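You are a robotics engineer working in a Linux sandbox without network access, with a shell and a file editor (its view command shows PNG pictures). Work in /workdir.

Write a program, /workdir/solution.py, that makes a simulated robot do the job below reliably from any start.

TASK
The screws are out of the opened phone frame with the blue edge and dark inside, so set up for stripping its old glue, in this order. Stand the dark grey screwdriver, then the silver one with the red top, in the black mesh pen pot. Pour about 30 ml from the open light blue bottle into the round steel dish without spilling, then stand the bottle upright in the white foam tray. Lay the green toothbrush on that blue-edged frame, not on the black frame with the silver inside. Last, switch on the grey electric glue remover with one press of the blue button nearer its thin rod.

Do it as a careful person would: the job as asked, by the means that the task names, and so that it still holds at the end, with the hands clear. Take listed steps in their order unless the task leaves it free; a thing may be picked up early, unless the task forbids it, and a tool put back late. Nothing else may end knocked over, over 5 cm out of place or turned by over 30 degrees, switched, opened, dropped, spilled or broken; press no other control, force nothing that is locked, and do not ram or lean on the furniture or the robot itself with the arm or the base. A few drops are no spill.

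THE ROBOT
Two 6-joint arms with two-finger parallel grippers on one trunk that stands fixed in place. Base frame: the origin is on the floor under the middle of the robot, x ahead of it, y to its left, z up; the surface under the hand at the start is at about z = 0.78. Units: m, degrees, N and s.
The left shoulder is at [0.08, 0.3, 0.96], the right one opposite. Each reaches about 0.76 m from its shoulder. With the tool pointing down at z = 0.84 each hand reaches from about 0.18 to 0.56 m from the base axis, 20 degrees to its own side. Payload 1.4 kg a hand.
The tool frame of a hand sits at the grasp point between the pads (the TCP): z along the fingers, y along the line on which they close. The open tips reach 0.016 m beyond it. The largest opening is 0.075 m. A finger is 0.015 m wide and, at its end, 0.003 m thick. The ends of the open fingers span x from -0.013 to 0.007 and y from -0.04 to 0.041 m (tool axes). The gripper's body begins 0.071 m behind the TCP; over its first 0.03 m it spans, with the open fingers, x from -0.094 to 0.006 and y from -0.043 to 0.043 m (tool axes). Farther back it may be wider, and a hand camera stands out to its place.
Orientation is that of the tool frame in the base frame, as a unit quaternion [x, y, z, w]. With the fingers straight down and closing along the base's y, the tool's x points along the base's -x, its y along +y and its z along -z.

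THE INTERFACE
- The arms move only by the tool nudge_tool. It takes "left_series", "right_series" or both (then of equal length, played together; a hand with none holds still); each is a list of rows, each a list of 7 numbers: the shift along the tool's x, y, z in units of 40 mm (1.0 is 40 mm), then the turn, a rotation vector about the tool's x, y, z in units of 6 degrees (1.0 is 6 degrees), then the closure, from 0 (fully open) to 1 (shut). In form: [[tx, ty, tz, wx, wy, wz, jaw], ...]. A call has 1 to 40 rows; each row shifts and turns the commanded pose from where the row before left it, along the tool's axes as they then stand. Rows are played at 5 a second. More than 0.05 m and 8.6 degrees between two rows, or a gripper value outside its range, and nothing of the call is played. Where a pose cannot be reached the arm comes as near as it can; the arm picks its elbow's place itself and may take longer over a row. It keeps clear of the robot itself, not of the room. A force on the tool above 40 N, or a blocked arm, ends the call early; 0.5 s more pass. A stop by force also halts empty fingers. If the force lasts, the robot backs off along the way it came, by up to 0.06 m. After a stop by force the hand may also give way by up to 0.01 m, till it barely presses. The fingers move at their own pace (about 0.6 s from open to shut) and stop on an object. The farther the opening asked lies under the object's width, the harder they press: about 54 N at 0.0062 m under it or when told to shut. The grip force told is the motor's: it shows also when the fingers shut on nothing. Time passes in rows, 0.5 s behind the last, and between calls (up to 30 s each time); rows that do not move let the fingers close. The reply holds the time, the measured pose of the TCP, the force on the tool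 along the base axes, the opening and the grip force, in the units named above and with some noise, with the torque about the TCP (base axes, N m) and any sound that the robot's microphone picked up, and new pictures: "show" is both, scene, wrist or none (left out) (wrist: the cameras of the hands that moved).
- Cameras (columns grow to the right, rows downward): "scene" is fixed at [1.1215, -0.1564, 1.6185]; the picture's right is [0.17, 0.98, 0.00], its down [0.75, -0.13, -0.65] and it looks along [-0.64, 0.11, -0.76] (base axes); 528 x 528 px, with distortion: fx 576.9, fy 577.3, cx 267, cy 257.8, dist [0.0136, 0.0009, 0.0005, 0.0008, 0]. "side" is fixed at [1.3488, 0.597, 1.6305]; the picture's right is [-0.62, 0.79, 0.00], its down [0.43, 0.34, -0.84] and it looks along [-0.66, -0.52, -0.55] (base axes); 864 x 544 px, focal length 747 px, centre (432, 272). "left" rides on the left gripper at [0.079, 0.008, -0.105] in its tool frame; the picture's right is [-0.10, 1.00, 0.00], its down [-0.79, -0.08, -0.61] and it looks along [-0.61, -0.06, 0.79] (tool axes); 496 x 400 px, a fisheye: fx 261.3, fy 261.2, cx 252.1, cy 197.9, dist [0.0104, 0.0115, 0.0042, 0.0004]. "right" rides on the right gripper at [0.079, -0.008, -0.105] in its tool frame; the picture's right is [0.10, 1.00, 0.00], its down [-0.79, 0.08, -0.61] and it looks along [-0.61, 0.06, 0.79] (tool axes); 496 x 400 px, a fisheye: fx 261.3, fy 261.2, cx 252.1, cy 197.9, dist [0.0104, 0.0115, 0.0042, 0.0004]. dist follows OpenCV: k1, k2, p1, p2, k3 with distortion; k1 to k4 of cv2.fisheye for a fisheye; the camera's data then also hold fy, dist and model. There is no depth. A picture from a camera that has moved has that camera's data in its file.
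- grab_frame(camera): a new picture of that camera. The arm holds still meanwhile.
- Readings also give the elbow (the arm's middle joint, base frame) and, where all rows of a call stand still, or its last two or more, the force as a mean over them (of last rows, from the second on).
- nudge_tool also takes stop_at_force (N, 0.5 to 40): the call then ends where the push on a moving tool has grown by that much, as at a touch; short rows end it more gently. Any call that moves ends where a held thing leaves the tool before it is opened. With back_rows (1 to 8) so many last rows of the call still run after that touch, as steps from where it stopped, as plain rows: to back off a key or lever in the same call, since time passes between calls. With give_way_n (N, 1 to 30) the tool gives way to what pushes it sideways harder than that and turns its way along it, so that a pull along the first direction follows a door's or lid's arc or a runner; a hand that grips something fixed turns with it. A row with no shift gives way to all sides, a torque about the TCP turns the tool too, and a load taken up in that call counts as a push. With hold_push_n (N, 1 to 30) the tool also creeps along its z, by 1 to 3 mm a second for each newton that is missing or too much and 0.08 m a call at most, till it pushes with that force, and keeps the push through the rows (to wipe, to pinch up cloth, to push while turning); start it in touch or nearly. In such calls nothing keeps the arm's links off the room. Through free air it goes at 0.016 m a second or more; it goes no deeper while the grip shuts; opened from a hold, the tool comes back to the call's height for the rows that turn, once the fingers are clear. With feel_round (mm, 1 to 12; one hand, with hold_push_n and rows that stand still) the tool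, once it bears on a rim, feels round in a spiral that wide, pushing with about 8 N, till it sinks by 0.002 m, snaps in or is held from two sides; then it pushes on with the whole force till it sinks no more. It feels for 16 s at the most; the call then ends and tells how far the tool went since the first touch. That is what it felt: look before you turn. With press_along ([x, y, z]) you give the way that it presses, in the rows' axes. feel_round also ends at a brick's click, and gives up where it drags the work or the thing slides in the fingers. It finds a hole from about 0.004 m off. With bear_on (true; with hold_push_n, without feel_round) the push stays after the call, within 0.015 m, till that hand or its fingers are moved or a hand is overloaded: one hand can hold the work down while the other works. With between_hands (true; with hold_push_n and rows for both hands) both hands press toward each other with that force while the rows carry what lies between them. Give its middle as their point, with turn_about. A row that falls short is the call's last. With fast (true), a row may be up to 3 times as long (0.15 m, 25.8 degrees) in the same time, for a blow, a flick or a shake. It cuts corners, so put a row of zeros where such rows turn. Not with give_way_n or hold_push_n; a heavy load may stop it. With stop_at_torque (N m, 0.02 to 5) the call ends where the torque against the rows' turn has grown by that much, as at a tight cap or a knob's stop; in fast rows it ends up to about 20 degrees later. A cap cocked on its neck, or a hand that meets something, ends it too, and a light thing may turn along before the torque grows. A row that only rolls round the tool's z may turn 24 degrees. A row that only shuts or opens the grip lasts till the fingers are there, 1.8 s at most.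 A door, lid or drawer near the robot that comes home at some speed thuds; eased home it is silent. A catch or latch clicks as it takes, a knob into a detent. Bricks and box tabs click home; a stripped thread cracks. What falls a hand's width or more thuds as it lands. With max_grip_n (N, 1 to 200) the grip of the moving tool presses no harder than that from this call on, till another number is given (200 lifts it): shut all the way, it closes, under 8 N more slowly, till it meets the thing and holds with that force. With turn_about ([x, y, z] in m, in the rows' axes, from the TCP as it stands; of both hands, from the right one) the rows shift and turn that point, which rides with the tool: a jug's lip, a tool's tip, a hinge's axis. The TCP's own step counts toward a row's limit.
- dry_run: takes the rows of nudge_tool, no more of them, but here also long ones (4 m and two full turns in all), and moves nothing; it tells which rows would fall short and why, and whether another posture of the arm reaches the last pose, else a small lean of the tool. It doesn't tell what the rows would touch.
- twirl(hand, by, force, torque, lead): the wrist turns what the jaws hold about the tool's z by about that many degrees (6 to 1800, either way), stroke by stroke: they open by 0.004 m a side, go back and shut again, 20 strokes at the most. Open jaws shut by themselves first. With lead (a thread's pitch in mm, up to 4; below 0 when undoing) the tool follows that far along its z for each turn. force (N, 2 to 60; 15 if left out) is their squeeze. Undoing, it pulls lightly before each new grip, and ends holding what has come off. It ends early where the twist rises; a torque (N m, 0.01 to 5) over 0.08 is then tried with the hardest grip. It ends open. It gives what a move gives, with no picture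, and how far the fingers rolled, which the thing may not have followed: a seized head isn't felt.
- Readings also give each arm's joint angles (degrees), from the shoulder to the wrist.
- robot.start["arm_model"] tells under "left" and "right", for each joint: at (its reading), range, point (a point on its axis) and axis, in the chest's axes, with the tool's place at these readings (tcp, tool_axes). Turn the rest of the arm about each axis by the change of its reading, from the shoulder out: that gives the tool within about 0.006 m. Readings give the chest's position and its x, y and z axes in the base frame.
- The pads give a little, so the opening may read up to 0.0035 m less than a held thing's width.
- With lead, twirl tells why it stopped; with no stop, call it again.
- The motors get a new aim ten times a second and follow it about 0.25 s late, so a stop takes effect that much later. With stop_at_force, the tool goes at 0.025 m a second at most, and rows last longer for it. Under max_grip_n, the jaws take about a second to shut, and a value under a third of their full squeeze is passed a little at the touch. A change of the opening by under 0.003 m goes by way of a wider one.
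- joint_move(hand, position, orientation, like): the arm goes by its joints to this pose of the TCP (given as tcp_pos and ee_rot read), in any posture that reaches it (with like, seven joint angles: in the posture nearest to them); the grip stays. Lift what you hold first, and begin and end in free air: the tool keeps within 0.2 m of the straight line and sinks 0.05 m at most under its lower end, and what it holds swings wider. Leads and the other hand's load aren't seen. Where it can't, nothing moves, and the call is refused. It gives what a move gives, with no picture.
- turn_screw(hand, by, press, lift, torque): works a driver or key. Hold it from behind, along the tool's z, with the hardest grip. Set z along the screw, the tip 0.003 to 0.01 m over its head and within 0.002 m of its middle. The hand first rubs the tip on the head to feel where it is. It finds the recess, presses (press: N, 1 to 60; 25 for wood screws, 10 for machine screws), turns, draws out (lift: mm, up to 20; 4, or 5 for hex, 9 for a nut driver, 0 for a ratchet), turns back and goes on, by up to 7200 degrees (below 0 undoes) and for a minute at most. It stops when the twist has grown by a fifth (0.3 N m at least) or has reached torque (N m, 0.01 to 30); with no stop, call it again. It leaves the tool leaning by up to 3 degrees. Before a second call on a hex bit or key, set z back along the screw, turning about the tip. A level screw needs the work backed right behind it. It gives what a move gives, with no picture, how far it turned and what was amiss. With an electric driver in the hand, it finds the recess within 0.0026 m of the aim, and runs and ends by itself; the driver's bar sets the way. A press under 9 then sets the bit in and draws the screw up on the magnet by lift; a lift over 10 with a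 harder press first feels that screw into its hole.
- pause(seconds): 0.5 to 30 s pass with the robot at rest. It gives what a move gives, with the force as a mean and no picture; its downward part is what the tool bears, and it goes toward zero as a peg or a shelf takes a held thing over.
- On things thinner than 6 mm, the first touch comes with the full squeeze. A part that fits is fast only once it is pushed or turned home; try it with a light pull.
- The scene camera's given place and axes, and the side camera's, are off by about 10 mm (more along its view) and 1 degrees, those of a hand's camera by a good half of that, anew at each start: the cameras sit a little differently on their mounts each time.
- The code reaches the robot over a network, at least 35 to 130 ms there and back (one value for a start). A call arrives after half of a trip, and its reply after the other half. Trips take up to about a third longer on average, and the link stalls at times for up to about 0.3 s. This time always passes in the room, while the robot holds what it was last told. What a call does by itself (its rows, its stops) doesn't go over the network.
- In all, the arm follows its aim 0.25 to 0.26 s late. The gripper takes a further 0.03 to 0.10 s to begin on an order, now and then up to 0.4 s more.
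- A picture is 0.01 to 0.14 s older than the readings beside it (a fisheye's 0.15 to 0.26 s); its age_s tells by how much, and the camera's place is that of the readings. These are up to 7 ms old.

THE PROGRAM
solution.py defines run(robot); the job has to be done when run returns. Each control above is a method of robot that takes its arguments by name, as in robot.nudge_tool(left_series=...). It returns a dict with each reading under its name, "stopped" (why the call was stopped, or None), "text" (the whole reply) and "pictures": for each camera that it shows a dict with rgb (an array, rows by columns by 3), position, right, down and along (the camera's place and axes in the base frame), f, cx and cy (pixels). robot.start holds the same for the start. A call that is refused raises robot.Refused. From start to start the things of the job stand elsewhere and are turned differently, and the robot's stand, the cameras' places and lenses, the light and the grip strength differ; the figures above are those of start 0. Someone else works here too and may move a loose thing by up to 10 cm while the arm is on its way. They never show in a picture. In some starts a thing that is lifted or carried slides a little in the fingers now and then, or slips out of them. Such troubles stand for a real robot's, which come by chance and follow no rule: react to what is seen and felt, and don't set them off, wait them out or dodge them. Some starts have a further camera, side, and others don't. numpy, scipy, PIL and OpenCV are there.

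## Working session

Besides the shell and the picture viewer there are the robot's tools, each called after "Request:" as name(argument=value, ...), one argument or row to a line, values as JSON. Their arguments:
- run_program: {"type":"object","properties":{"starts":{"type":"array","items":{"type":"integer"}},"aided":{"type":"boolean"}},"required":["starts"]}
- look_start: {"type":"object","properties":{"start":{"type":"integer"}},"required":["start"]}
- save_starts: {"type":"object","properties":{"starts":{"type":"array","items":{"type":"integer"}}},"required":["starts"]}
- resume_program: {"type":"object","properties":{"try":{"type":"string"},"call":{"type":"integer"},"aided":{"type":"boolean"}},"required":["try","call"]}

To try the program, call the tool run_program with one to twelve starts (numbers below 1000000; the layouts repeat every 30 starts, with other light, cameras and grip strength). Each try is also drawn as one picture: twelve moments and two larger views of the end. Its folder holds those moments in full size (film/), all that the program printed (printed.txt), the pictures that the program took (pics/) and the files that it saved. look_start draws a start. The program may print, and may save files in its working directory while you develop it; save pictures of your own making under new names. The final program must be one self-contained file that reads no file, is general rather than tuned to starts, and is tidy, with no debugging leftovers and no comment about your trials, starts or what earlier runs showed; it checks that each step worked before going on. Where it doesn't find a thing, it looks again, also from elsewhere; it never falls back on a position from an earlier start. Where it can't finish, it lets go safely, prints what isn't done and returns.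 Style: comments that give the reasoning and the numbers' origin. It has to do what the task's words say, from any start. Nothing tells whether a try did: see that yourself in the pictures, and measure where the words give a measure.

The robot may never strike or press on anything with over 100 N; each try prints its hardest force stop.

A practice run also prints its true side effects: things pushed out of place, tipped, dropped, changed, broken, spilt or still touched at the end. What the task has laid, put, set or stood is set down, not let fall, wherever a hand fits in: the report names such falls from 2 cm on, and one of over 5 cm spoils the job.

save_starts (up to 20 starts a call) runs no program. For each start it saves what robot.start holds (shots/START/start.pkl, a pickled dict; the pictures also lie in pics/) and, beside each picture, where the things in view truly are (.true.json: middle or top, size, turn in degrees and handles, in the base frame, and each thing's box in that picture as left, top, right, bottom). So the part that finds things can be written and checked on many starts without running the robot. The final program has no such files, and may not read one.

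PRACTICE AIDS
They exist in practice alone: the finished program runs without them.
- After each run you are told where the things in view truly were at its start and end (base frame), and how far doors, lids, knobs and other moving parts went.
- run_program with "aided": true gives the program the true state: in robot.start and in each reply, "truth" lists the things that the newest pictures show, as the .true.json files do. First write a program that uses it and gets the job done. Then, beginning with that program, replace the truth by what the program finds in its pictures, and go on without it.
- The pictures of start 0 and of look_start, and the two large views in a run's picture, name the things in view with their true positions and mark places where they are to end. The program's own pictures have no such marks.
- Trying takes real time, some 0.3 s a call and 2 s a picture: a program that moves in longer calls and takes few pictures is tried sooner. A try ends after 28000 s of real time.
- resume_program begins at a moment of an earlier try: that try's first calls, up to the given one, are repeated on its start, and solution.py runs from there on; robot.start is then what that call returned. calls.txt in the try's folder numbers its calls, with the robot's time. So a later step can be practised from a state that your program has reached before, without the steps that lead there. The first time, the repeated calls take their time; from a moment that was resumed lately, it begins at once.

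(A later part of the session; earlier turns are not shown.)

```bash
cd /workdir && cat src/d_sight.py src/e_job.py
```

```text
# ---------------------------------------------------------------------------
# Finding things: each is a set of coloured patches in space, fitted to all pictures at once
# ---------------------------------------------------------------------------

def spots(xs, ys, z):
    """Sample points as rows of x, y, z and a sideways shift, which only round outlines need."""
    return np.stack(combinations(xs, ys, z, 0.0), 1)


def ring(radii, z, x=0.0, count=24):
    angle, radius = combinations(np.arange(count) * 2 * np.pi / count, radii)
    return np.stack(np.broadcast_arrays(x + radius * np.cos(angle), radius * np.sin(angle), z, 0.0), 1)


def border(x, y, z):
    along = np.linspace(-0.9, 0.9, 9)
    return np.vstack([spots(x * along, [-y, y], z), spots([-x, x], y * along[::2], z)])


def flanks(xs, aside):
    """Points on both sides of the x axis, as it is seen."""
    return np.stack(combinations(xs, 0.0, 0.0, [-aside, aside]), 1)


def skirt(points):
    """Points beside a rim. From one side the thing's wall hides them, so its foot may stand in."""
    return np.array([points, points * [1, 1, 0, 1]])


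def lathe(axis, places, radii):
    """Points just inside and just outside the outline of a round part, from wherever it is seen."""
    along = np.linspace(places[0], places[-1], 3 + int((places[-1] - places[0]) / 0.007))
    radius = np.interp(along, places, radii)
    centres = along[:, None] * np.eye(3)[axis]
    inner = np.maximum(radius - 0.0015, 0)
    return [np.vstack([np.c_[centres, sign * aside] for aside in asides for sign in (-1, 1)])
            for asides in ((inner, 0.35 * inner), (radius + 0.0015, radius + 0.0035))]


class Model:
    """What a thing looks like: patches that have a colour (+1) or must not have it (-1).

    The first patch surrounds the model's origin, or the point `level` above it; the search starts there.
    """

    def __init__(self, name, patches, level, rest=np.eye(4), axis=0, turns=1):
        self.name, self.patches, self.level, self.axis, self.turns = name, patches, level, axis, turns
        self.rest = shift(z=BENCH) @ rest   # its pose when it rests on the bench at the base's origin

    def lying(self, x, y, yaw):
        return shift(x, y) @ turn("z", yaw) @ self.rest

    def rate(self, patch, frames, views):
        """How well one patch fits, from 0 to 1, for each of these poses of the thing."""
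        points, shade, sign = patch
        layers, points = len(points) if points.ndim == 3 else 1, points.reshape(-1, 4)
        centres = apply(frames, points[:, :3]).astype(np.float32)
        total = weights = 0
        for view in views:
            where, worth = centres, view.detail(frames[:, :3, 3])
            if points[:, 3].any():   # an outline is only good when it is seen from the side
                across = np.cross(frames[:, :3, self.axis], unit(frames[:, :3, 3] - view.eye))
                where = centres + (points[:, 3:] * unit(across)[:, None]).astype(np.float32)
                worth = worth * (1.0 if isinstance(view, TopView) else (across ** 2).sum(1))
            seen = view.sample(view.tones, where)
            seen = seen.reshape(len(frames), layers, -1, 4)
            weight = seen[..., 3].min(1) * worth[:, None]
            total = total + (weight * (sign * (likeness(seen, shade) - 0.5)).max(1)).sum(1)
            weights = weights + weight.sum(1)
        return 0.5 + total / (weights + 0.01 * weight.shape[1])   # what no picture shows is undecided

    def score(self, frames, views):
        """The harmonic mean over the patches, which one bad patch pulls down."""
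        return 1 / np.mean([1 / (0.1 + self.rate(patch, frames, views)) for patch in self.patches], 0) - 0.1

    def fit(self, posed, guess, spread, views, rounds=7):
        """Improve the numbers from which `posed` makes a pose, by trying random ones near the best."""
        random, spread = np.random.default_rng(0), np.array(spread, float)
        for _ in range(rounds):
            trials = guess + spread * random.normal(size=(50 * len(spread), len(spread)))
            elite = trials[np.argsort(-self.score(posed(*trials.T), views))[:5 * len(spread)]]
            guess, spread = elite.mean(0), 0.3 * spread + 0.8 * elite.std(0)
        return self.score(posed(*guess)[None], views)[0], guess

    def candidates(self, top):
        """Places and turns that look promising in a top view; each patch weeds out more of them."""
        cells = top.grid[::2, ::2][(top.on_bench & (likeness(top.tones, self.patches[0][1]) > 0.3))[::2, ::2]]
        cell, yaw = combinations(np.arange(len(cells)), np.arange(self.turns) * 2 * np.pi / self.turns)
        guesses, cost = np.c_[cells[cell.astype(int), :2], yaw], np.zeros(len(yaw))
        for points, shade, sign in self.patches:
            points = points.reshape(-1, 4)
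            points = points[abs(points[:, 2] + self.rest[2, 3] - top.grid[0, 0, 2]) < 0.013]
            if len(points) and len(guesses):
                points = points[::max(1, len(points) * len(guesses) // 1500000) | 1]
                rate = self.rate((points, shade, sign), self.lying(*guesses.T), [top])
                guesses, cost = guesses[rate > 0.2], (cost + 1 / (0.1 + rate))[rate > 0.2]
        guesses = guesses[np.argsort(cost)]
        distinct = []
        while len(guesses) and len(distinct) < 8:
            distinct.append(guesses[0])
            guesses = guesses[(np.linalg.norm(guesses[:, :2] - guesses[0, :2], axis=1) > 0.02)
                              | (np.cos(guesses[:, 2] - guesses[0, 2]) < 0.5)]
        return distinct

    def refit(self, frame, views, spread=0.002, rounds=7):
        """The best score and resting pose near this one."""
        place = frame[:3, 3]
        views = sorted(views, key=lambda view: -view.detail(place) * view.sample(view.usable, place[None])[0])[:6]
        spread = [spread, spread, 12 * spread] if self.turns > 1 else [2 * spread, 2 * spread, 0]
        score, guess = self.fit(self.lying, np.r_[place[:2], heading(frame)], spread, views, rounds)
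        return score, self.lying(*guess)

    def find(self, views, top):
        """Scores and poses at which the thing may be resting on the bench, the best first."""
        rough = [self.refit(self.lying(*guess), views, 0.004, 3) for guess in self.candidates(top)]
        rough.sort(key=lambda fit: -fit[0])
        return sorted((self.refit(frame, views) for _, frame in rough[:3]), key=lambda fit: -fit[0])


class TopView(View):
    """The bench as from straight above, sharp at one height: the median of each cell's best views."""

    CELL = 0.0015

    def __init__(self, views, level, low, high):
        self.grid = plan_grid(*(np.arange(low[k], high[k], self.CELL) for k in (0, 1)), BENCH + level)
        self.frame = shift(y=1.0, z=1000.0)
        seen = np.array([view.sample(view.tones, self.grid.astype(np.float32)) for view in views])
        weights = seen[..., 3] * [view.detail(self.grid) for view in views]
        order = np.argsort(-weights, 0)[:5]
        seen = np.take_along_axis(seen, order[..., None], 0)
        count = (seen[..., 3] > 0.99).sum(0)
        seen = np.sort(np.where(seen[..., 3:] > 0.99, seen, 9), 0)
        self.tones = np.take_along_axis(seen, np.maximum(count - 1, 0)[None, ..., None] // 2, 0)[0]
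        self.tones[..., 3] = count > 0
        ground = cv2.erode((likeness(self.tones, GROUND) > 0.5).astype(np.uint8), np.ones((9, 9)))
        self.on_bench = np.zeros(ground.shape, np.uint8)
        if ground.any():
            cv2.fillConvexPoly(self.on_bench, cv2.convexHull(cv2.findNonZero(ground)), 1)
        self.on_bench = cv2.dilate(self.on_bench, np.ones((31, 31))) > 0

    def pixels(self, points):
        return ((points - self.grid[0, 0]) / self.CELL)[..., 1::-1]

    def detail(self, points):
        return np.ones(points.shape[:-1])


def round_part(axis, places, radii, shade, stout=1.0):
    """The two patches of a round part: its colour inside its outline, and not just outside."""
    inside, outside = lathe(axis, places, radii)
    return [(inside, shade, 1), (outside * [1, 1, 1, stout], shade, -1)]


def tip_surround(x):
    """Bare ground on both sides of a screwdriver's bit, which ends at x, and beyond it."""
    return (np.vstack([spots(x - np.array([0, 0.006, 0.012, 0.018]), [-0.005, 0.005], 0.004),
                       spots(x + np.array([0.004, 0.007]), 0, 0)]) * [1, 1, 0, 1], GROUND, 1)


# All sizes are measured in close pictures of the things. The screwdrivers' x runs toward the tip,
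# and their wide caps tilt them by 2 degrees.
GREY_DRIVER = Model("dark grey screwdriver", [
    *round_part(0, [-0.023, 0.023, 0.031], [0.0062, 0.0062, 0.003], DARK), tip_surround(0.053),
    *round_part(0, [-0.052, -0.026], [0.0045, 0.0045], DARK), (flanks(np.linspace(-0.02, 0.03, 6), 0.011), GROUND, 1),
    (flanks([-0.064, -0.06, -0.056], 0.0068), DARK, 1),
    (spots(np.linspace(0.035, 0.05, 5), 0, 0), GROUND, -1)], 0.007, shift(z=0.0068) @ turn("y", 0.035), turns=90)
SILVER_DRIVER = Model("silver screwdriver", [
    (flanks([-0.003, 0, 0.003], 0.0058), RED, 1), *round_part(0, [0.009, 0.062], [0.0047, 0.0047], SILVER),
    tip_surround(0.133), *round_part(0, [0.064, 0.07, 0.091, 0.103], [0.0047, 0.0057, 0.0057, 0.003], SILVER),
    (flanks([-0.008, 0.008], 0.0065), RED, -1),
    (spots(np.linspace(0.108, 0.13, 6), 0, 0), GROUND, -1)], 0.007, shift(z=0.0085) @ turn("y", 0.035), turns=90)
# The toothbrush is 11 mm thick one way and 15 mm the other, and may lie either way.
TOOTHBRUSH = Model("green toothbrush", [
    *round_part(0, [-0.029, 0.0, 0.025], [0.0055, 0.006, 0.0045], GREEN, 1.25),
    *round_part(0, [-0.074, -0.033], [0.0055, 0.0055], DARK, 1.2),
    (lathe(0, [-0.09, -0.078], [0.004, 0.0055])[0], GREEN, 1),
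    (spots(np.linspace(0.03, 0.05, 5), 0, 0), GREEN, 1)], 0.007, shift(z=0.006), turns=90)
POT = Model("pen pot", [
    (ring([0.015, 0.036], 0.003), DARK, 1), (skirt(ring([0.0425, 0.046], 0.098)), DARK, -1),
    (ring(0.039, 0.096, count=48), DARK, 1), (ring([0.0425, 0.045], 0.099), DARK, -1),
    (skirt(ring(0.05, 0.098)), GROUND, 1)], 0.007)
BOTTLE = Model("light blue bottle", [
    *round_part(2, [0.01, 0.05], [0.0183, 0.0183], LIGHT_BLUE), (ring(0.01, 0.028, count=8), LIGHT_BLUE, 1),
    (skirt(ring(0.03, 0.028)), LIGHT_BLUE, -1), (skirt(ring(0.026, 0.028)), GROUND, 1),
    (lathe(2, [0.055, 0.09], [0.0183, 0.0183])[1], LIGHT_BLUE, -1), (ring(0.0155, 0.097), LIGHT_BLUE, 1),
    (ring([0.002, 0.0055], 0.122, count=8), BLACK, 1)], 0.028, axis=2)
DISH = Model("steel dish", [
    (ring([0.008, 0.02], 0.015), SILVER, 1), (ring([0.039, 0.043], 0.025), STEEL, 1),
    (skirt(ring(0.047, 0.025)), STEEL, -1), (skirt(ring([0.049, 0.055], 0.025)), GROUND, 1)], 0.028)
TRAY = Model("white foam tray", [
    (spots(np.linspace(-0.07, 0.07, 7), [-0.025, 0, 0.025], 0.005), WHITE, 1),
    (border(0.087, 0.043, 0.014), SILVER, 1), (skirt(border(0.092, 0.048, 0.014)), SILVER, -1),
    (skirt(border(0.097, 0.053, 0.014)), GROUND, 1)], 0.007, turns=60)
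FRAME = Model("blue-edged phone frame", [
    (spots(np.linspace(-0.035, 0.034, 6), [-0.02, 0, 0.02], 0.005), DARK, 1),
    (spots(np.linspace(-0.06, 0.06, 13), [-0.0305, 0.0305], 0.007), SILVER, 1),
    (spots(0.041, np.linspace(-0.024, 0.024, 9), 0.006), SILVER, 1),
    (spots([-0.056, -0.05, 0.049, 0.053], [-0.015, 0, 0.015], 0.005), DARK, 1),
    (border(0.085, 0.042, 0.008), GROUND, 1)], 0.007, turns=90)
# Its origin lies under the power button; the rod points along x and the other button is 42 mm back.
REMOVER = Model("glue remover", [
    (ring(0.0035, 0.028, count=12), BLUE, 1), (ring(0.0035, 0.028, -0.042, 12), BLUE, 1),
    (np.vstack([ring(radius, 0.028, x, 8) for x in (0, -0.042) for radius in (0.008, 0.011)]), BLUE, -1),
    (spots([-0.072, -0.066, -0.06, -0.054], [-0.006, 0, 0.006], 0.026), STEEL, 1),
    (spots([0.035, 0.045, 0.055], [-0.006, 0.006], 0.014), GROUND, 1),
    (spots(np.linspace(0.025, 0.08, 12), 0, 0.014), GROUND, -1)], 0.028, turns=72)
THINGS = [GREY_DRIVER, SILVER_DRIVER, TOOTHBRUSH, POT, BOTTLE, DISH, TRAY, FRAME, REMOVER]


# ---------------------------------------------------------------------------
# Getting to know the bench
# ---------------------------------------------------------------------------

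class Cell:
    """The robot at its bench: both arms, the calibration and the obstacles."""

    def __init__(self, robot):
        self.robot, self.room = robot, Room()
        self.survey = Survey({side: Chain(robot.start, side) for side in SIDES})
        self.arms = {side: Arm(robot, side, self.survey, self.room) for side in SIDES}
        self.arms["left"].other, self.arms["right"].other = self.arms["right"], self.arms["left"]
        self.fixed = [camera for camera in ("scene", "side") if camera in robot.start["pictures"]]

    def overview(self):
        """New pictures from the fixed cameras."""
        return [self.survey.place(View(camera, self.robot.grab_frame(camera=camera)["pictures"][camera]))
                for camera in self.fixed]

    def rest_pose(self, arm):
        """High and drawn in, where the hand hides nothing and is clear of the tallest thing."""
        return shift(0.27, arm.chain.base[1], BENCH + 0.33) @ turn("y", -0.6) @ DOWN

    def park(self, arm):
        if np.linalg.norm((arm.tool - self.rest_pose(arm))[:3, 3]) > 0.03:
            arm.travel(self.rest_pose(arm))

    def rise(self, arm):
        """Leave the start posture. Nothing is known of the bench yet, so the way is upward."""
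        for tilt in (0.0, 0.2, 0.3):   # a tightly folded arm can only rise with its hand tilting forward
            raised = pose((turn("y", -tilt) @ arm.tool)[:3, :3], arm.tool[:3, 3] + 0.04 * UP)
            path = arm.chain.backward(np.array([raised, self.rest_pose(arm), self.rest_pose(arm)]))
            path[1, 3] = path[:, 3].min()   # and the elbow has to open before the wrist bends
            if not np.isnan(path).any() and arm.allowed(path):
                return arm.drive(path)
        raise Setback(f"the {arm.side} arm cannot leave its start posture")

    def look_round(self, arm, count):
        """Take pictures of the bench from postures as unlike each other as possible."""
        survey = self.survey
        mine = [view for view in survey.views if view.camera == arm.side]
        tried = [np.nan_to_num(arm.chain.backward(view.tool)) for view in mine]
        size = 2500
        tools = (shift(*arm.chain.base[:2]) @ turn("z", arm.random.uniform(-1.3, 1.3, size))
                 @ shift(x=arm.random.uniform(0.25, 0.55, size), z=BENCH + arm.random.uniform(0.14, 0.36, size))
                 @ turn("y", -arm.random.uniform(-0.1, 0.7, size)) @ turn("x", arm.random.uniform(-0.45, 0.45, size))
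                 @ DOWN @ turn("z", arm.random.uniform(-1.6, 1.6, size)))
        q = arm.chain.backward(tools)
        good = arm.slack(q) > 0.12
        good[good] = arm.gap(q[good], FULL_OPEN) > 0.035
        tools, q = tools[good], q[good]
        # How many of the marks near this arm each picture would show, within 0.45 m and 45 degrees.
        marks = survey.marks[np.linalg.norm(survey.marks - arm.chain.base, axis=1) < 0.72]
        lines = apply(inverse(tools @ inverse(mine[0].tool) @ mine[0].frame), marks)
        far = np.linalg.norm(lines, axis=-1)
        shown = ((far < 0.45) & (lines[..., 2] > 0.7 * far) & (lines[..., 1] < 0)).sum(1)
        good = shown >= np.percentile(shown, 60)
        tools, q, chosen = tools[good], q[good], []
        for _ in range(count):
            unlike = np.linalg.norm((q[:, None] - np.array(tried)) * [1.3, 1.3, 1, 1, 1.3, 0.7], axis=-1).min(1)
            chosen.append(unlike.argmax())
            tried.append(q[chosen[-1]])
        arm.opening = FULL_OPEN
        while chosen:
            nearest = min(chosen, key=lambda k: abs(q[k] - arm.q).max())
            chosen.remove(nearest)
            arm.travel(tools[nearest])
            survey.add(arm.look())

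    def get_bearings(self):
        """Calibrate the cameras and the arms, and map the obstacles."""
        pictures = self.robot.start["pictures"]
        for arm in self.arms.values():
            self.rise(arm)
        for view in self.overview():
            self.survey.add(view)
        for side, arm in self.arms.items():
            told = pose(Rotation.from_quat(self.robot.start[side + "_ee_rot"]).as_matrix(),
                        self.robot.start[side + "_tcp_pos"])
            self.survey.add(View(side, pictures[side], told, self.robot.start[side + "_grip_width"]))
        for side, arm in self.arms.items():
            self.look_round(arm, 4)             # above everything that could stand there
            self.room.carve(self.survey.views)
            self.look_round(arm, 3)             # lower, now that the obstacles are known
            self.survey.find_tips([view for view in self.survey.views if view.camera == side][1:])
            self.park(arm)
        self.room.carve(self.survey.views)

    def peek(self, point, arms=None, avoid=(), far=0.19, slant=0.0):
        """A close picture of a point, about `slant` off the vertical and unlike the views in `avoid`."""
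        best = []
        for arm in arms or self.arms.values():
            size, draw = 1500, arm.random.uniform
            # The point is to lie in the middle of the picture's upper half, clear of the fingers.
            ray = turn("z", draw(-np.pi, np.pi, size)) @ turn("y", draw(0, 1.1, size))
            away = far * draw(1, 1.6, size)
            tools = (pose(position=point) @ ray @ shift(z=away) @ inverse(pose(ray[:, :3, :3])) @ ray
                     @ turn("z", draw(-np.pi, np.pi, size)) @ DOWN @ turn("y", 0.33) @ shift(-0.079, 0, 0.105))
            q = arm.chain.backward(tools)
            good = np.flatnonzero(arm.slack(q) > 0.08)
            good = good[arm.gap(q[good], FULL_OPEN) > 0.03] if len(good) else good
            for k in good:
                line = ray[k, :3, 2]
                alike = max([line @ unit(view.eye - point) for view in avoid], default=0)
                best.append((abs(np.arccos(line[2]) - slant) + 4 * away[k] + 6 * max(alike - 0.8, 0)
                             + 0.1 * abs(q[k] - arm.q).max(), arm, tools[k]))
        if not best:
            raise Setback("no hand can get a close view")
        _, arm, tool = min(best, key=lambda option: option[0])
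        self.park(arm.other)
        arm.opening = FULL_OPEN
        arm.travel(tool)
        return arm.look()
```

```bash
cd /workdir && cat src/f_steps.py src/z_dev.py src/z_exp.py src/z_pour.py off.py
```

```text
# ---------------------------------------------------------------------------
# Ways to grasp and to put down. Each is a function of a few free numbers, with their bounds.
# ---------------------------------------------------------------------------

def rod(axis, places, radii):
    """Balls that fill a round thing."""
    along = np.linspace(places[0], places[-1], 2 + int((places[-1] - places[0]) / 0.008))
    return balls(along[:, None] * np.eye(3)[axis], np.interp(along, places, radii))


SHAPES = {GREY_DRIVER: rod(0, [-0.06, -0.05, 0.023, 0.034, 0.053], [0.009, 0.006, 0.006, 0.002, 0.002]),
          SILVER_DRIVER: rod(0, [0.0, 0.01, 0.095, 0.106, 0.133], [0.0075, 0.005, 0.006, 0.002, 0.002]),
          TOOTHBRUSH: rod(0, [-0.09, 0.09], [0.008, 0.008]),
          BOTTLE: rod(2, [0.012, 0.09, 0.108, 0.116], [0.019, 0.019, 0.011, 0.011])}
TUBES = {POT: (0.04, 0.098, 0.003), BOTTLE: (0.019, 0.123, 0.019), DISH: (0.046, 0.025, 0.046)}   # radius, height, wall
# Where a slim thing is pinched, and its width there. The screwdrivers are held just below their
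# caps, so that their tips reach the pot's floor while the fingers are at its rim.
PINCHES = {GREY_DRIVER: (-0.059, 0.0175, 0.75), SILVER_DRIVER: (0.026, 0.0094, 0.45), TOOTHBRUSH: (0.0, 0.015, 0.75)}
BOTTLE_WIDTH, BOTTLE_LIP = 0.0365, np.array([0.009, 0, 0.122])


def stream_gap(tools, bottles):
    """How far the falling liquid stays beyond the fingers' tips or their slanted edges."""
    stream = apply(bottles, BOTTLE_LIP[None] * UP) - np.array([0.015, 0.035, 0.06])[:, None] * UP
    x, _, z = np.moveaxis(apply(inverse(tools), stream), -1, 0)
    return np.maximum(0.64 * z - 0.77 * x - 0.012, z - TIP).min((-1, -2))


def optimise(merit, bounds, random):
    """The numbers with the highest merit: one wide random search, then variations on the best."""
    low, high = np.array(bounds, float).T
    trials = random.uniform(low, high, (1000 * len(low), len(low)))
    for spread in np.geomspace(0.1, 0.012, 4 + len(low)):
        values = merit(trials.T)
        best = trials[np.argsort(-values)[:10]]
        if values.max() < -5:   # nothing is even within reach
            break
        trials = np.repeat(best, 20, 0) + spread * (high - low) * random.normal(size=(200, len(low)))
        leap = random.random(trials.shape) < 0.5 / len(low)
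        trials = np.where(leap, random.uniform(low, high, trials.shape), np.clip(trials, low, high))
        trials[::20] = best
    return values.max(), best[0]


def pinch(frame, along, width, most):
    """Across a slim thing, with the hand tilted along it and the fingertips 1 mm over the bench."""
    middle = apply(frame, np.array([[along, 0, 0]]))[0]

    def tools(tilt, flip):
        # Where the thing's axis crosses a finger's two edges, from the corner at the straight one.
        # The tip is 10 mm wide and the other edge slants by 0.59.
        up = middle[2] - BENCH - 0.001 + 0.01 * np.minimum(np.sin(tilt), 0)
        ends = up * np.tan(tilt), (up - 0.01 * np.sin(tilt)) * np.tan(tilt - 0.59) - 0.01 * np.cos(tilt)
        return (pose(position=middle) @ turn("z", heading(frame) + np.pi * np.round(flip))
                @ shift(x=np.mean(ends, 0), z=-up) @ turn("y", -tilt) @ DOWN @ shift(x=-FINGER_EDGE, z=-TIP))
    return tools, [(-min(most, 0.6), most), (0, 1)]


def clasp(frame):
    """Round the bottle's body, slanting down from any side."""
    def tools(side, tilt, height):
        return (pose(position=frame[:3, 3]) @ turn("z", side) @ shift(z=height) @ turn("y", -tilt)
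                @ DOWN @ shift(x=0.002, z=-0.002))
    return tools, [(-np.pi, np.pi), (0.8, 1.2), (0.05, 0.08)]


def into_pot(pot, model):
    """Down along its own axis, until the tip is 2 mm over the pot's floor (4 mm thick)."""
    def frames(direction, lean, spin, back, aside):
        stood = (pose(position=pot[:3, 3]) @ turn("z", direction) @ shift(-back, aside, 0.006) @ turn("y", lean)
                 @ turn("z", spin) @ turn("y", np.pi / 2) @ shift(x=-SHAPES[model][-1, 0]))
        return shift(z=np.array([0.115, 0.03, 0])) @ stood[..., None, :, :]
    aside = 0.0 if model is GREY_DRIVER else 0.022
    return frames, [(-np.pi, np.pi), (0.2, 0.4), (-np.pi, np.pi), (0.005, 0.028), (-aside, aside)]


def onto_frame(frame):
    """Middle on middle and lengthwise, either way round; the frame's top is 11 mm over the bench."""
    def frames(flip, askew):
        laid = frame @ turn("z", np.pi * np.round(flip) + askew) @ shift(z=0.011 + 0.007)
        return laid[..., None, :, :] @ shift(z=np.array([0.04, 0]))
    return frames, [(0, 1), (-0.2, 0.2)]


def into_tray(tray):
    """Upright near the tray's middle; its floor is 4 mm over the bench."""
    def frames(along, spin):
        return (tray @ shift(x=along, z=0.004) @ turn("z", spin))[..., None, :, :] @ shift(z=np.array([0.035, 0]))
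    return frames, [(-0.025, 0.025), (-np.pi, np.pi)]


def over_dish(dish, tilts=np.radians([0, 30, 55, 70, 85, 98])):
    """Tilting about the lip, which stays over the dish, as low as the bottle's foot allows."""
    def frames(direction, spin, more_spin, height):
        direction, spin, more_spin, height = (np.asarray(v)[..., None] for v in (direction, spin, more_spin, height))
        lip = np.maximum(height, 0.045 + 0.122 * np.cos(tilts) + 0.009 * np.sin(tilts))
        return (pose(position=dish[:3, 3]) @ turn("z", direction) @ shift(x=-0.01, z=lip) @ turn("y", tilts)
                @ pose(position=-BOTTLE_LIP) @ turn("z", spin + more_spin * tilts))
    return frames, [(-np.pi, np.pi), (-np.pi, np.pi), (-0.6, 0.6), (0.055, 0.09)]


# ---------------------------------------------------------------------------
# The job
# ---------------------------------------------------------------------------

class Job(Cell):
    SURE = 0.68   # things score 0.8 and more in close pictures, and other things under 0.6

    def __init__(self, robot):
        super().__init__(robot)
        self.places = {}
        self.random = np.random.default_rng(0)

    def note(self, model, frame):
        self.places[model] = frame
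        if model in TUBES:
            self.room.note_tube(model.name, frame[:2, 3], *TUBES[model])

    def take_stock(self):
        views = self.survey.views
        tops = {level: TopView(views, level, (0.05, -0.9), (0.9, 0.7)) for level in {m.level for m in THINGS}}
        for model in THINGS:
            found = model.find(views, tops[model.level])
            if found:
                self.note(model, found[0][1])

    def locate(self, model):
        """Where a thing is now, from new close pictures; they are returned too."""
        for _ in range(4):
            guess = self.places[model]
            middle = apply(guess, SHAPES[model][:, :3]).mean(0) if model in SHAPES else guess[:3, 3]
            views = [self.peek(middle)]
            views.append(self.peek(middle, avoid=views, slant=0.6))
            score, frame = model.refit(guess, views, 0.003)
            if score < 0.8:
                found = model.find(views, TopView(views, model.level, middle[:2] - 0.2, middle[:2] + 0.2))
                score, frame = max([(score, frame), *found], key=lambda fit: fit[0])
            note("locate", model, score, frame)
            if score > self.SURE:
                self.note(model, frame)
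                if apart(frame, guess) < 0.04:
                    return frame, views
        raise Setback(f"the {model.name} is not to be found")

    # -- planning

    def legs(self, model, hold, goals, numbers, release):
        """The legs of putting a thing down; `hold` is its pose in the hand."""
        legs, load = [], carried(hold, SHAPES[model])
        for frames, bounds in goals:
            tools = frames(*numbers[:len(bounds)]) @ inverse(hold)[..., None, :, :]
            legs.append((tools, release, load, (BOTTLE.name,) if model is BOTTLE else ()))
            numbers = numbers[len(bounds):]
        away = 0.05 if model is BOTTLE else 0.015
        return legs + [(tools[..., (-1, 0), :, :] @ shift(z=-away), release, NOTHING, (model.name,))]

    def merit(self, arm, model, hold, goals, numbers, release, before=()):
        legs = self.legs(model, hold, goals, numbers, release)
        tools = legs[0][0]
        pouring = tools.shape[1] > 4
        merit = arm.merit([*before, *(legs[:1] if pouring and len(goals) == 1 else legs)])
        if pouring:
            merit = soft_least(np.array([merit, stream_gap(tools[:, 3:], tools[:, 3:] @ hold[..., None, :, :]) / 0.016]))
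        return merit

    def plan_grasp(self, model, frame, grasp, goals, opening, release):
        """The arm and the grasp with which both taking the thing and putting it down go best."""
        tools, bounds = grasp
        options = []
        for arm in self.arms.values():
            def merit(numbers):
                tool = tools(*numbers[:len(bounds)])
                taking = tool[:, None] @ shift(z=np.array([-0.06, 0])), opening, NOTHING, (model.name,)
                return self.merit(arm, model, inverse(tool) @ frame, goals, numbers[len(bounds):], release, [taking])
            value, numbers = optimise(merit, bounds + [b for _, more in goals for b in more], self.random)
            note("plan", model, arm.side, value, numbers)
            options.append((value, arm, tools(*numbers[:len(bounds)])))
        value, arm, tool = max(options, key=lambda option: option[0])
        if value < 0.1:
            raise Setback(f"no hand can take the {model.name} to its place")
        return arm, tool

    def plan_put(self, arm, model, hold, goal, release):
        value, numbers = optimise(lambda numbers: self.merit(arm, model, hold, [goal], numbers, release),
                                  goal[1], self.random)
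        note("put", model, arm.side, value, numbers)
        if value < 0.05:
            raise Setback(f"the {model.name} cannot be put down as it is held")
        return numbers, [leg[0] for leg in self.legs(model, hold, [goal], numbers, release)]

    def elbow_room(self, model, frame, views):
        """The opening and the sideways shift that fit between a slim thing and its neighbours."""
        along, width, _ = PINCHES[model]
        steps, edges = np.arange(width / 2 + 0.004, width / 2 + 0.024, 0.001), []
        for sign in (-1, 1):
            points = apply(frame, plan_grid(along + np.array([-0.006, 0, 0.006]), sign * steps, 0))
            bare = np.max([view.sample(view.ground, points).mean(0) for view in views], 0) > 0.5
            free = steps[np.argmin(np.r_[bare[:-1], False])]
            # The fingertip is 4 mm thick; it goes midway, but 3 to 9 mm from the thing.
            edges.append(sign * np.clip((width / 2 + free - 0.004) / 2, width / 2 + 0.003, width / 2 + 0.009))
        return edges[1] - edges[0], np.mean(edges)

    # -- taking and putting down

    def take(self, arm, model, frame, tool, opening, width, aside=0.0):
        """Grasp a thing and lift it; returns its pose in the hand."""
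        hold = inverse(tool) @ frame
        self.park(arm.other)
        arm.opening = max(opening, 0.05)
        arm.travel(tool @ shift(z=-0.06))
        view = arm.look()
        score, seen = model.refit(frame, [view])
        note("hover", model, score, seen)
        if score < 0.55 or apart(seen, frame) > 0.012:
            raise Setback(f"the {model.name} is no longer where it was")
        # This picture is taken in nearly the posture of the grasp, so it has the last word sideways.
        across = tool[:3, 1] * ((seen @ inverse(hold) - tool)[:3, 3] @ tool[:3, 1])
        tool = pose(position=across + aside * frame[:3, 1]) @ tool
        arm.opening = opening
        arm.line(tool @ shift(z=-0.025))
        arm.settle(tool @ shift(z=-0.02), 0.002)
        miss = arm.settle(tool)
        note("down", model, miss, arm.tool)
        if miss > 0.004:
            raise Setback(f"something is in the way of the fingers at the {model.name}")
        arm.grip(0.0)
        note("shut", model, arm.width)
        if not width - 0.005 < arm.width < width + 0.004:
            raise Setback(f"the fingers did not close on the {model.name}")
        hold = inverse(arm.tool) @ pose(position=arm.tool[:3, 1] * ((arm.tool - seen)[:3, 3] @ arm.tool[:3, 1])) @ frame
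        hold[1, 3] = 0   # the fingers centre it
        arm.load = carried(hold, SHAPES[model])
        self.room.tubes.pop(model.name, None)
        arm.line(shift(z=0.04) @ arm.tool, GENTLE)
        note("lifted", model, arm.width, arm.look())
        return hold

    def put(self, arm, model, run, away, release):
        if model is BOTTLE:
            arm.line(run[0], GENTLE)
        else:
            arm.travel(run[0])
        arm.settle(run[0], 0.003)
        note("above", model, arm.width, arm.look(), self.overview())
        arm.line(blend(run[-1], run[0], 0.008 / apart(run[-1], run[0])), GENTLE)
        miss = arm.settle(run[-1], 0.0015)
        note("there", model, miss, arm.look(), self.overview())
        arm.grip(release)
        arm.load = NOTHING
        for tool in away:
            arm.line(tool, GENTLE)

    def move_slim(self, model, target, way):
        release = PINCHES[model][1] + 0.012
        place, _ = self.locate(target)
        frame, views = self.locate(model)
        opening, aside = self.elbow_room(model, frame, views)
        note("room", opening, aside)
        for arm in self.arms.values():
            self.park(arm)
        arm, tool = self.plan_grasp(model, frame, pinch(frame, *PINCHES[model]), [way(place)], opening, release)
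        hold = self.take(arm, model, frame, tool, opening, PINCHES[model][1], aside)
        numbers, (run, away) = self.plan_put(arm, model, hold, way(place), release)
        self.put(arm, model, run, away, release)
        return numbers

    # -- the steps

    def stand_grey_driver(self):
        direction = self.move_slim(GREY_DRIVER, POT, lambda pot: into_pot(pot, GREY_DRIVER))[0]
        # It topples the way it leant, until it spans the pot from the floor's edge to the rim.
        leaning = pose(position=self.places[POT][:3, 3]) @ turn("z", direction) @ shift(-0.036, 0, 0.004) @ turn("y", 0.66)
        self.room.shapes["in the pot"] = carried(leaning, rod(2, [0, 0.03, 0.115], [0.002, 0.006, 0.009]))
        note("after", self.peek(self.places[POT][:3, 3] + 0.05 * UP))

    def stand_silver_driver(self):
        self.move_slim(SILVER_DRIVER, POT, lambda pot: into_pot(pot, SILVER_DRIVER))
        self.room.note_tube("screwdrivers", self.places[POT][:2, 3], 0.055, 0.14, 0.055)
        self.room.shapes.clear()
        note("after", self.peek(self.places[POT][:3, 3] + 0.05 * UP))

    def lay_toothbrush(self):
        self.move_slim(TOOTHBRUSH, FRAME, onto_frame)
        note("after", self.peek(self.places[FRAME][:3, 3]))

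    def switch_on(self):
        frame, views = self.locate(REMOVER)
        for arm in self.arms.values():
            self.park(arm)

        def tools(spin, pitch, roll):
            slanted = turn("z", spin) @ turn("y", pitch) @ turn("x", roll) @ DOWN
            # The lowest part of the shut fingertips (10 by 6 mm) is to meet the button's middle.
            low = np.clip(-10 * slanted[..., 2, :2], -1, 1) * [0.005, 0.003]
            return pose(position=frame[:3, 3] + 0.028 * UP) @ slanted @ shift(-0.001 - low[..., 0], -low[..., 1], -TIP)

        options = []
        for arm in self.arms.values():
            def merit(numbers):
                run = shift(z=np.array([0.05, -0.003])) @ tools(*numbers)[:, None]
                return arm.merit([(run, 0.0, NOTHING, ())]) - 0.5 * np.hypot(*numbers[1:])
            value, numbers = optimise(merit, [(-np.pi, np.pi), (-0.5, 0.5), (-0.3, 0.3)], self.random)
            note("plan", arm.side, value, numbers)
            options.append((value, arm, tools(*numbers)))
        _, arm, tool = max(options, key=lambda option: option[0])
        arm.opening = 0.05
        arm.travel(shift(z=0.05) @ tool)
        score, seen = REMOVER.refit(frame, [arm.look()])
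        note("hover", REMOVER, score, seen)
        arm.grip(0.0)
        arm.line(shift(z=0.02) @ tool, GENTLE)
        arm.settle(shift(z=0.012) @ tool, 0.002)
        arm.settle(shift(z=0.005) @ tool)
        start = arm.aim
        for depth in np.arange(0.002, 0.0181, 0.002):
            arm.send([shift(z=-depth) @ start])
            note("press", depth, (arm.tool - tool)[:3, 3], arm.reply["text"][-120:] if "sound" in arm.reply["text"] else "", arm.reply[arm.side + "_ft_force"])
        arm.line(shift(z=0.05) @ tool, GENTLE)
        note("after", self.peek(frame[:3, 3]))

import pickle, time, traceback, io, sys, glob
class Rec:
    def __init__(s,robot): s.robot=robot;s.start=robot.start;s.Refused=robot.Refused;s.log=[('start',{},robot.start)];s.truth={};s.base=0;s.see(robot.start)
    def see(s,r):
        for t in r.get('truth',None) or []:
            if 'centre' not in t or any(w in t['name'] for w in('band','swivel','pick')) or t['name']=='phone': continue
            o=s.truth.setdefault(t['name'],t)
            if np.linalg.norm(np.subtract(o['centre'],t['centre']))>.01:
                P('   [truth]',t['name'],o['centre'],'->',t['centre'],t.get('yaw'),t.get('tilt'),'call',s.base+len(s.log)-1);s.truth[t['name']]=t
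    def __getattr__(s,n):
        def f(**k):
            r=getattr(s.robot,n)(**k);s.log.append((n,k,r));s.see(r)
            if r.get('stopped') or any('sound' in key or 'heard' in key for key in r): P('   [call %d]'%(s.base+len(s.log)-1),r.get('stopped'),{key:v for key,v in r.items() if 'sound' in key or 'heard' in key})
            return r
        return f
    def save(s): pickle.dump(s.log,open('log.pkl','wb'))
np.set_printoptions(suppress=True,precision=3,linewidth=200)
F=open('out.txt','w');NV=[0];REC=[None]
def P(*a): print(*a,file=F,flush=True)
def show(a):
    if isinstance(a,Model): return a.name
    if isinstance(a,View):
        NV[0]+=1;cv2.imwrite('v%03d.png'%NV[0],a.lens['rgb'][...,::-1]);pickle.dump((a.camera,a.lens,a.told_tool,a.tool,a.frame,None),open('v%03d.pkl'%NV[0],'wb'));return '<v%03d %s>'%(NV[0],a.camera)
    if isinstance(a,list) and a and isinstance(a[0],View): return ' '.join(map(show,a))
    if isinstance(a,np.ndarray) and a.shape==(4,4): return '(%.1f %.1f %.1f |%.0f)'%(*(1000*a[:3,3]),np.degrees(heading(a)))
    if isinstance(a,(float,np.floating)): return '%.4f'%a
    return str(a)
def note(*a): P('%4d %4.0f'%(REC[0].base+len(REC[0].log)-1,time.process_time()) if REC[0] else '',*map(show,a))
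def _view(t):
    cam,lens,tt,tool,frame,wob,us=t;v=View(cam,lens);v.told_tool,v.tool,v.frame,v.wobble=tt,tool,frame,wob;v.usable=us.astype(np.float32);v.tones[...,3]=v.usable;v.bench*=v.usable;v.ground*=v.usable;return v
class Pk(pickle.Pickler):
    def persistent_id(s,o):
        if isinstance(o,Rec): return 'robot'
        if isinstance(o,Model): return [k for k,v in globals().items() if v is o][0]
        if (isinstance(o,type) or o is _view) and globals().get(o.__name__) is o and o.__module__==Rec.__module__: return o.__name__
    def reducer_override(s,o):
        if type(o) is View: return _view,((o.camera,o.lens,o.told_tool,o.tool,o.frame,o.wobble,o.usable.astype(np.uint8)),)
        return NotImplemented
def load(path,robot):
    class Un(pickle.Unpickler):
        def persistent_load(s,k): return robot if k=='robot' else globals()[k]
    n,job=Un(open(path,'rb')).load()
    if robot is not None: robot.base=n
    return job
def check(job,name):
    n=job.robot.base+len(job.robot.log)-1;Pk(open('ck_%s.pkl'%name,'wb')).dump((n,job));P('== checkpoint',name,'call',n)
def run(robot):
    robot=REC[0]=Rec(robot)
    try: exp(robot)
    except Exception: P(traceback.format_exc()); print('EXC')
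    finally: robot.save()
def exp(robot):
    j=Job(robot);j.get_bearings();j.take_stock()
    for m,f in j.places.items(): note(m,f)
    for n in ('stand_grey_driver','stand_silver_driver','lay_toothbrush','switch_on'):
        check(j,n);getattr(j,n)()
    check(j,'end')
def exp(robot):
    j=load('/workdir/runs/013_start0/ck_stand_grey_driver.pkl',robot)
    dish,_=j.locate(DISH);tray,_=j.locate(TRAY);frame,_=j.locate(BOTTLE)
    for a in j.arms.values(): j.park(a)
    arm,tool=j.plan_grasp(BOTTLE,frame,clasp(frame),[over_dish(dish),into_tray(tray)],.07,.06)
    hold=j.take(arm,BOTTLE,frame,tool,.07,BOTTLE_WIDTH)
    j.hold=hold;check(j,'held')
    numbers,_=j.plan_put(arm,BOTTLE,hold,over_dish(dish),.06)
    at=lambda d: over_dish(dish,np.radians(np.atleast_1d(d)))[0](*numbers)@inverse(hold)
    arm.line(at(0)[0],GENTLE);arm.drive(arm.chain.backward(at(np.arange(5,46,5))),GENTLE)
    o=arm.other;park=j.park;j.park=lambda a:None
    v=j.peek(dish[:3,3]+.01*UP,[o],far=.22,slant=.6);note('empty',v,j.overview())
    last=45
    for d in list(range(50,96,3))+[60]:
        arm.drive(arm.chain.backward(at(np.linspace(last,d,4)[1:])),(.006,1.5));last=d
        r=robot.nudge_tool(left_series=[[0]*7]*5,right_series=[[0]*6+[1]]*5,show='wrist');o.reply=arm.reply=r
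        vs=[j.survey.place(View(a.side,r['pictures'][a.side],a.told,a.width)) for a in(o,arm)]
        b=arm.tool@hold;T={t['name']:t for t in r['truth']}
        note('tilt',d,r['time'],np.degrees(np.arccos(b[2,2])),apply(b,BOTTLE_LIP[None]*UP)[0]-dish[:3,3],vs,arm.width,T.get('alcohol bottle'),[k for k in T if 'dish' in k or 'liq' in k or 'pud' in k])
    note('end',o.look(),j.overview())
"""offline: from off import * ; ck(path) -> job ; replay(dir, tail) runs the tail's exp on the recorded log"""
import rp,sys,os,pickle,traceback,numpy as np
G={'__name__':'offline'}
rp.code(G);os.makedirs('/tmp/off',exist_ok=True);os.chdir('/tmp/off')
exec(compile(open('/workdir/src/z_dev.py').read(),'z_dev','exec'),G);G['F']=sys.stdout;os.chdir('/workdir')
_show=G['show']
G['show']=lambda a:'<view>' if isinstance(a,G['View']) else _show(a)
G['check']=lambda *a:None
globals().update({k:v for k,v in G.items() if not k.startswith('__')})
def ck(path): return G['load'](path,None)
def V(d,n): return rp.mk(pickle.load(open(f'{d}/v{n:03d}.pkl','rb')),G)
def replay(d,tail):
    """returns the locals of every frame at the end"""
    exec(compile(open(f'/workdir/src/{tail}.py').read(),tail,'exec'),G)
    r=G['REC'][0]=G['Rec'](rp.Replay(d))
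    try: G['exp'](r)
    except BaseException as e:
        print('stopped:',repr(e));tb=e.__traceback__;out={}
        while tb: out[tb.tb_frame.f_code.co_name]=tb.tb_frame.f_locals;tb=tb.tb_next
        return out
```

View /workdir/start0/pics/000_scene.png

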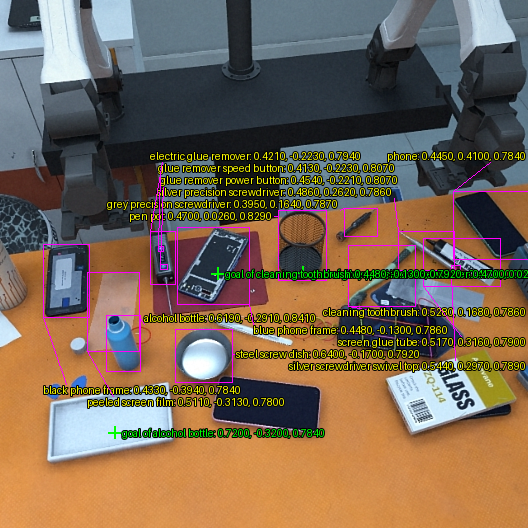

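```bash
cd /workdir && cat runs/017_start0/out.txt | cut -c1-260; cat sheet.py crop.py; ls runs/017_start0
```

```text
  40    1 locate steel dish 0.9112 (645.9 -151.5 780.0 |0)
  44    2 locate white foam tray 0.9575 (727.3 -300.0 780.0 |-89)
  48    2 locate light blue bottle 0.7610 (629.8 -271.8 780.0 |0)
  49    2 plan light blue bottle left -11.0000 [ 0.861  0.908  0.051 -3.038  1.968  0.495  0.076  0.011  0.274]
  49    3 plan light blue bottle right 0.5943 [-1.035  1.034  0.075  1.698 -0.246  0.376  0.077  0.011  3.142]
  51    3 hover light blue bottle 0.8163 (633.4 -278.1 780.0 |0)
  55    3 down light blue bottle 0.0004 (628.5 -269.2 854.5 |121)
  56    3 shut light blue bottle 0.0361
   [truth] alcohol bottle [0.619, -0.291, 0.841] -> [0.615, -0.292, 0.863] -56.0 2 call 57
  58    3 lifted light blue bottle 0.0361 <v001 right>
== checkpoint held call 58
  58    4 put light blue bottle right 0.7892 [2.005 0.095 0.31  0.072]
   [truth] alcohol bottle [0.615, -0.292, 0.863] -> [0.644, -0.188, 0.881] 57.0 2 call 59
   [truth] alcohol bottle [0.644, -0.188, 0.881] -> [0.66, -0.226, 0.878] 68.0 45 call 61
  65    4 empty <v002 left> <v003 scene> <v004 side>
  67    4 tilt 50 166.1000 49.0541 [ 0.004 -0.016  0.135] <v005 left> <v006 right> 0.0361 {'name': 'alcohol bottle', 'centre': [0.662, -0.229, 0.874], 'size': [0.037, 0.037, 0.123], 'yaw': 67.0, 'tilt': 50, 'foot_top_z': [0.815, 0.934]} ['steel screw dish']
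  69    4 tilt 53 169.0000 52.0408 [ 0.004 -0.015  0.133] <v007 left> <v008 right> 0.0361 {'name': 'alcohol bottle', 'centre': [0.663, -0.23, 0.875], 'size': [0.037, 0.037, 0.123], 'yaw': 66.0, 'tilt': 53, 'foot_top_z': [0.817, 0.932]} ['steel screw dish']
  71    5 tilt 56 171.8000 54.9047 [ 0.004 -0.014  0.13 ] <v009 left> <v010 right> 0.0361 {'name': 'alcohol bottle', 'centre': [0.663, -0.231, 0.875], 'size': [0.037, 0.037, 0.123], 'yaw': 65.0, 'tilt': 56, 'foot_top_z': [0.819, 0.93]} ['steel screw dish']
   [truth] alcohol bottle [0.66, -0.226, 0.878] -> [0.664, -0.232, 0.871] 63.0 59 call 72
  73    5 tilt 59 174.7000 57.8947 [ 0.004 -0.013  0.124] <v011 left> <v012 right> 0.0361 {'name': 'alcohol bottle', 'centre': [0.664, -0.232, 0.871], 'size': [0.037, 0.037, 0.123], 'yaw': 63.0, 'tilt': 59, 'foot_top_z': [0.817, 0.924]} ['steel screw dish']
  75    5 tilt 62 177.6000 60.8045 [ 0.004 -0.014  0.121] <v013 left> <v014 right> 0.0361 {'name': 'alcohol bottle', 'centre': [0.665, -0.234, 0.871], 'size': [0.037, 0.037, 0.123], 'yaw': 62.0, 'tilt': 62, 'foot_top_z': [0.82, 0.923]} ['steel screw dish']
  77    5 tilt 65 180.5000 63.8909 [ 0.003 -0.013  0.113] <v015 left> <v016 right> 0.0361 {'name': 'alcohol bottle', 'centre': [0.665, -0.234, 0.865], 'size': [0.037, 0.037, 0.123], 'yaw': 60.0, 'tilt': 65, 'foot_top_z': [0.816, 0.915]} ['steel screw dish']
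  79    5 tilt 68 183.3000 66.8263 [ 0.004 -0.013  0.109] <v017 left> <v018 right> 0.0361 {'name': 'alcohol bottle', 'centre': [0.666, -0.236, 0.864], 'size': [0.037, 0.037, 0.123], 'yaw': 58.0, 'tilt': 68, 'foot_top_z': [0.818, 0.911]} ['steel screw dish']
   [truth] alcohol bottle [0.664, -0.232, 0.871] -> [0.665, -0.237, 0.86] 55.0 71 call 80
  81    5 tilt 71 186.2000 70.0572 [ 0.003 -0.012  0.101] <v019 left> <v020 right> 0.0361 {'name': 'alcohol bottle', 'centre': [0.665, -0.237, 0.859], 'size': [0.037, 0.037, 0.123], 'yaw': 56.0, 'tilt': 71, 'foot_top_z': [0.816, 0.903]} ['steel screw dish']
  83    5 tilt 74 189.1000 73.0196 [ 0.004 -0.012  0.098] <v021 left> <v022 right> 0.0361 {'name': 'alcohol bottle', 'centre': [0.667, -0.237, 0.86], 'size': [0.037, 0.037, 0.123], 'yaw': 52.0, 'tilt': 74, 'foot_top_z': [0.819, 0.901]} ['steel screw dish']
  85    5 tilt 77 192.2000 75.7832 [ 0.003 -0.011  0.088] <v023 left> <v024 right> 0.0361 {'name': 'alcohol bottle', 'centre': [0.666, -0.237, 0.853], 'size': [0.037, 0.037, 0.123], 'yaw': 49.0, 'tilt': 77, 'foot_top_z': [0.814, 0.891]} ['steel screw dish']
  87    6 tilt 80 195.1000 78.9920 [ 0.003 -0.011  0.086] <v025 left> <v026 right> 0.0361 {'name': 'alcohol bottle', 'centre': [0.667, -0.238, 0.854], 'size': [0.037, 0.037, 0.123], 'yaw': 44.0, 'tilt': 80, 'foot_top_z': [0.819, 0.889]} ['steel screw dish']
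  89    6 tilt 83 197.9000 81.7144 [ 0.002 -0.011  0.081] <v027 left> <v028 right> 0.0361 {'name': 'alcohol bottle', 'centre': [0.666, -0.238, 0.852], 'size': [0.037, 0.037, 0.123], 'yaw': 40.0, 'tilt': 82, 'foot_top_z': [0.82, 0.885]} ['steel screw dish']
  91    6 tilt 86 200.8000 83.0543 [ 0.001 -0.01   0.079] <v029 left> <v030 right> 0.0361 {'name': 'alcohol bottle', 'centre': [0.665, -0.238, 0.851], 'size': [0.037, 0.037, 0.123], 'yaw': 38.0, 'tilt': 84, 'foot_top_z': [0.82, 0.882]} ['steel screw dish']
  93    6 tilt 89 203.7000 83.0502 [ 0.001 -0.01   0.079] <v031 left> <v032 right> 0.0361 {'name': 'alcohol bottle', 'centre': [0.665, -0.238, 0.851], 'size': [0.037, 0.037, 0.123], 'yaw': 38.0, 'tilt': 84, 'foot_top_z': [0.82, 0.882]} ['steel screw dish']
  95    6 tilt 92 206.5000 83.0502 [ 0.001 -0.01   0.079] <v033 left> <v034 right> 0.0361 {'name': 'alcohol bottle', 'centre': [0.665, -0.238, 0.851], 'size': [0.037, 0.037, 0.123], 'yaw': 38.0, 'tilt': 84, 'foot_top_z': [0.82, 0.882]} ['steel screw dish']
  97    6 tilt 95 209.4000 83.0504 [ 0.001 -0.01   0.079] <v035 left> <v036 right> 0.0361 {'name': 'alcohol bottle', 'centre': [0.665, -0.238, 0.851], 'size': [0.037, 0.037, 0.123], 'yaw': 38.0, 'tilt': 84, 'foot_top_z': [0.82, 0.882]} ['steel screw dish']
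   [truth] alcohol bottle [0.665, -0.237, 0.86] -> [0.663, -0.233, 0.844] 69.0 50 call 98
  99    6 tilt 60 216.7000 49.3325 [ 0.004 -0.022  0.105] <v037 left> <v038 right> 0.0359 {'name': 'alcohol bottle', 'centre': [0.663, -0.233, 0.844], 'size': [0.037, 0.037, 0.123], 'yaw': 69.0, 'tilt': 50, 'foot_top_z': [0.785, 0.903]} ['steel screw dish']
 102    7 end <v039 left> <v040 scene> <v041 side>
import sys,cv2,numpy as np
d=sys.argv[1];ims=[]
for a in sys.argv[3:]:
    im=cv2.imread(f'{d}/v{int(a):03d}.png' if a.isdigit() else f'{d}/{a}');im=cv2.resize(im,None,fx=400/im.shape[0],fy=400/im.shape[0],interpolation=cv2.INTER_AREA)
    o=np.zeros((400,496,3),np.uint8);w=im.shape[1];im=im[:,max(0,(w-496)//2):][:,:496];o[:,:im.shape[1]]=im;cv2.putText(o,a,(5,20),0,.6,(0,255,255),2);ims.append(o)
n=int(sys.argv[2])
while len(ims)%n: ims.append(0*ims[0])
cv2.imwrite('view/s.png',np.vstack([np.hstack(ims[i:i+n]) for i in range(0,len(ims),n)]))
import sys,cv2,numpy as np
d,n=sys.argv[1],int(sys.argv[2]);x,y,w,h,z=map(int,sys.argv[3].split(','));ims=[]
for a in sys.argv[4:]:
    im=cv2.resize(cv2.imread(f'{d}/v{int(a):03d}.png')[y:y+h,x:x+w],None,fx=z,fy=z,interpolation=cv2.INTER_CUBIC);cv2.putText(im,a,(5,20),0,.6,(0,255,255),2);ims.append(im)
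while len(ims)%n: ims.append(0*ims[0])
cv2.imwrite('view/s.png',np.vstack([np.hstack(ims[i:i+n]) for i in range(0,len(ims),n)]))
calls.txt
ck_held.pkl
film
film.png
log.pkl
out.txt
pics
printed.txt
solution.py
v001.pkl
v001.png
v002.pkl
v002.png
v003.pkl
v003.png
v004.pkl
v004.png
v005.pkl
v005.png
v006.pkl
v006.png
v007.pkl
v007.png
v008.pkl
v008.png
v009.pkl
v009.png
v010.pkl
v010.png
v011.pkl
v011.png
v012.pkl
v012.png
v013.pkl
v013.png
v014.pkl
v014.png
v015.pkl
v015.png
v016.pkl
v016.png
v017.pkl
v017.png
v018.pkl
v018.png
v019.pkl
v019.png
v020.pkl
v020.png
v021.pkl
v021.png
v022.pkl
v022.png
v023.pkl
v023.png
v024.pkl
v024.png
v025.pkl
v025.png
v026.pkl
v026.png
v027.pkl
v027.png
v028.pkl
v028.png
v029.pkl
v029.png
v030.pkl
v030.png
v031.pkl
v031.png
v032.pkl
v032.png
v033.pkl
v033.png
v034.pkl
v034.png
v035.pkl
v035.png
v036.pkl
v036.png
v037.pkl
v037.png
v038.pkl
v038.png
v039.pkl
v039.png
v040.pkl
v040.png
v041.pkl
v041.png
```

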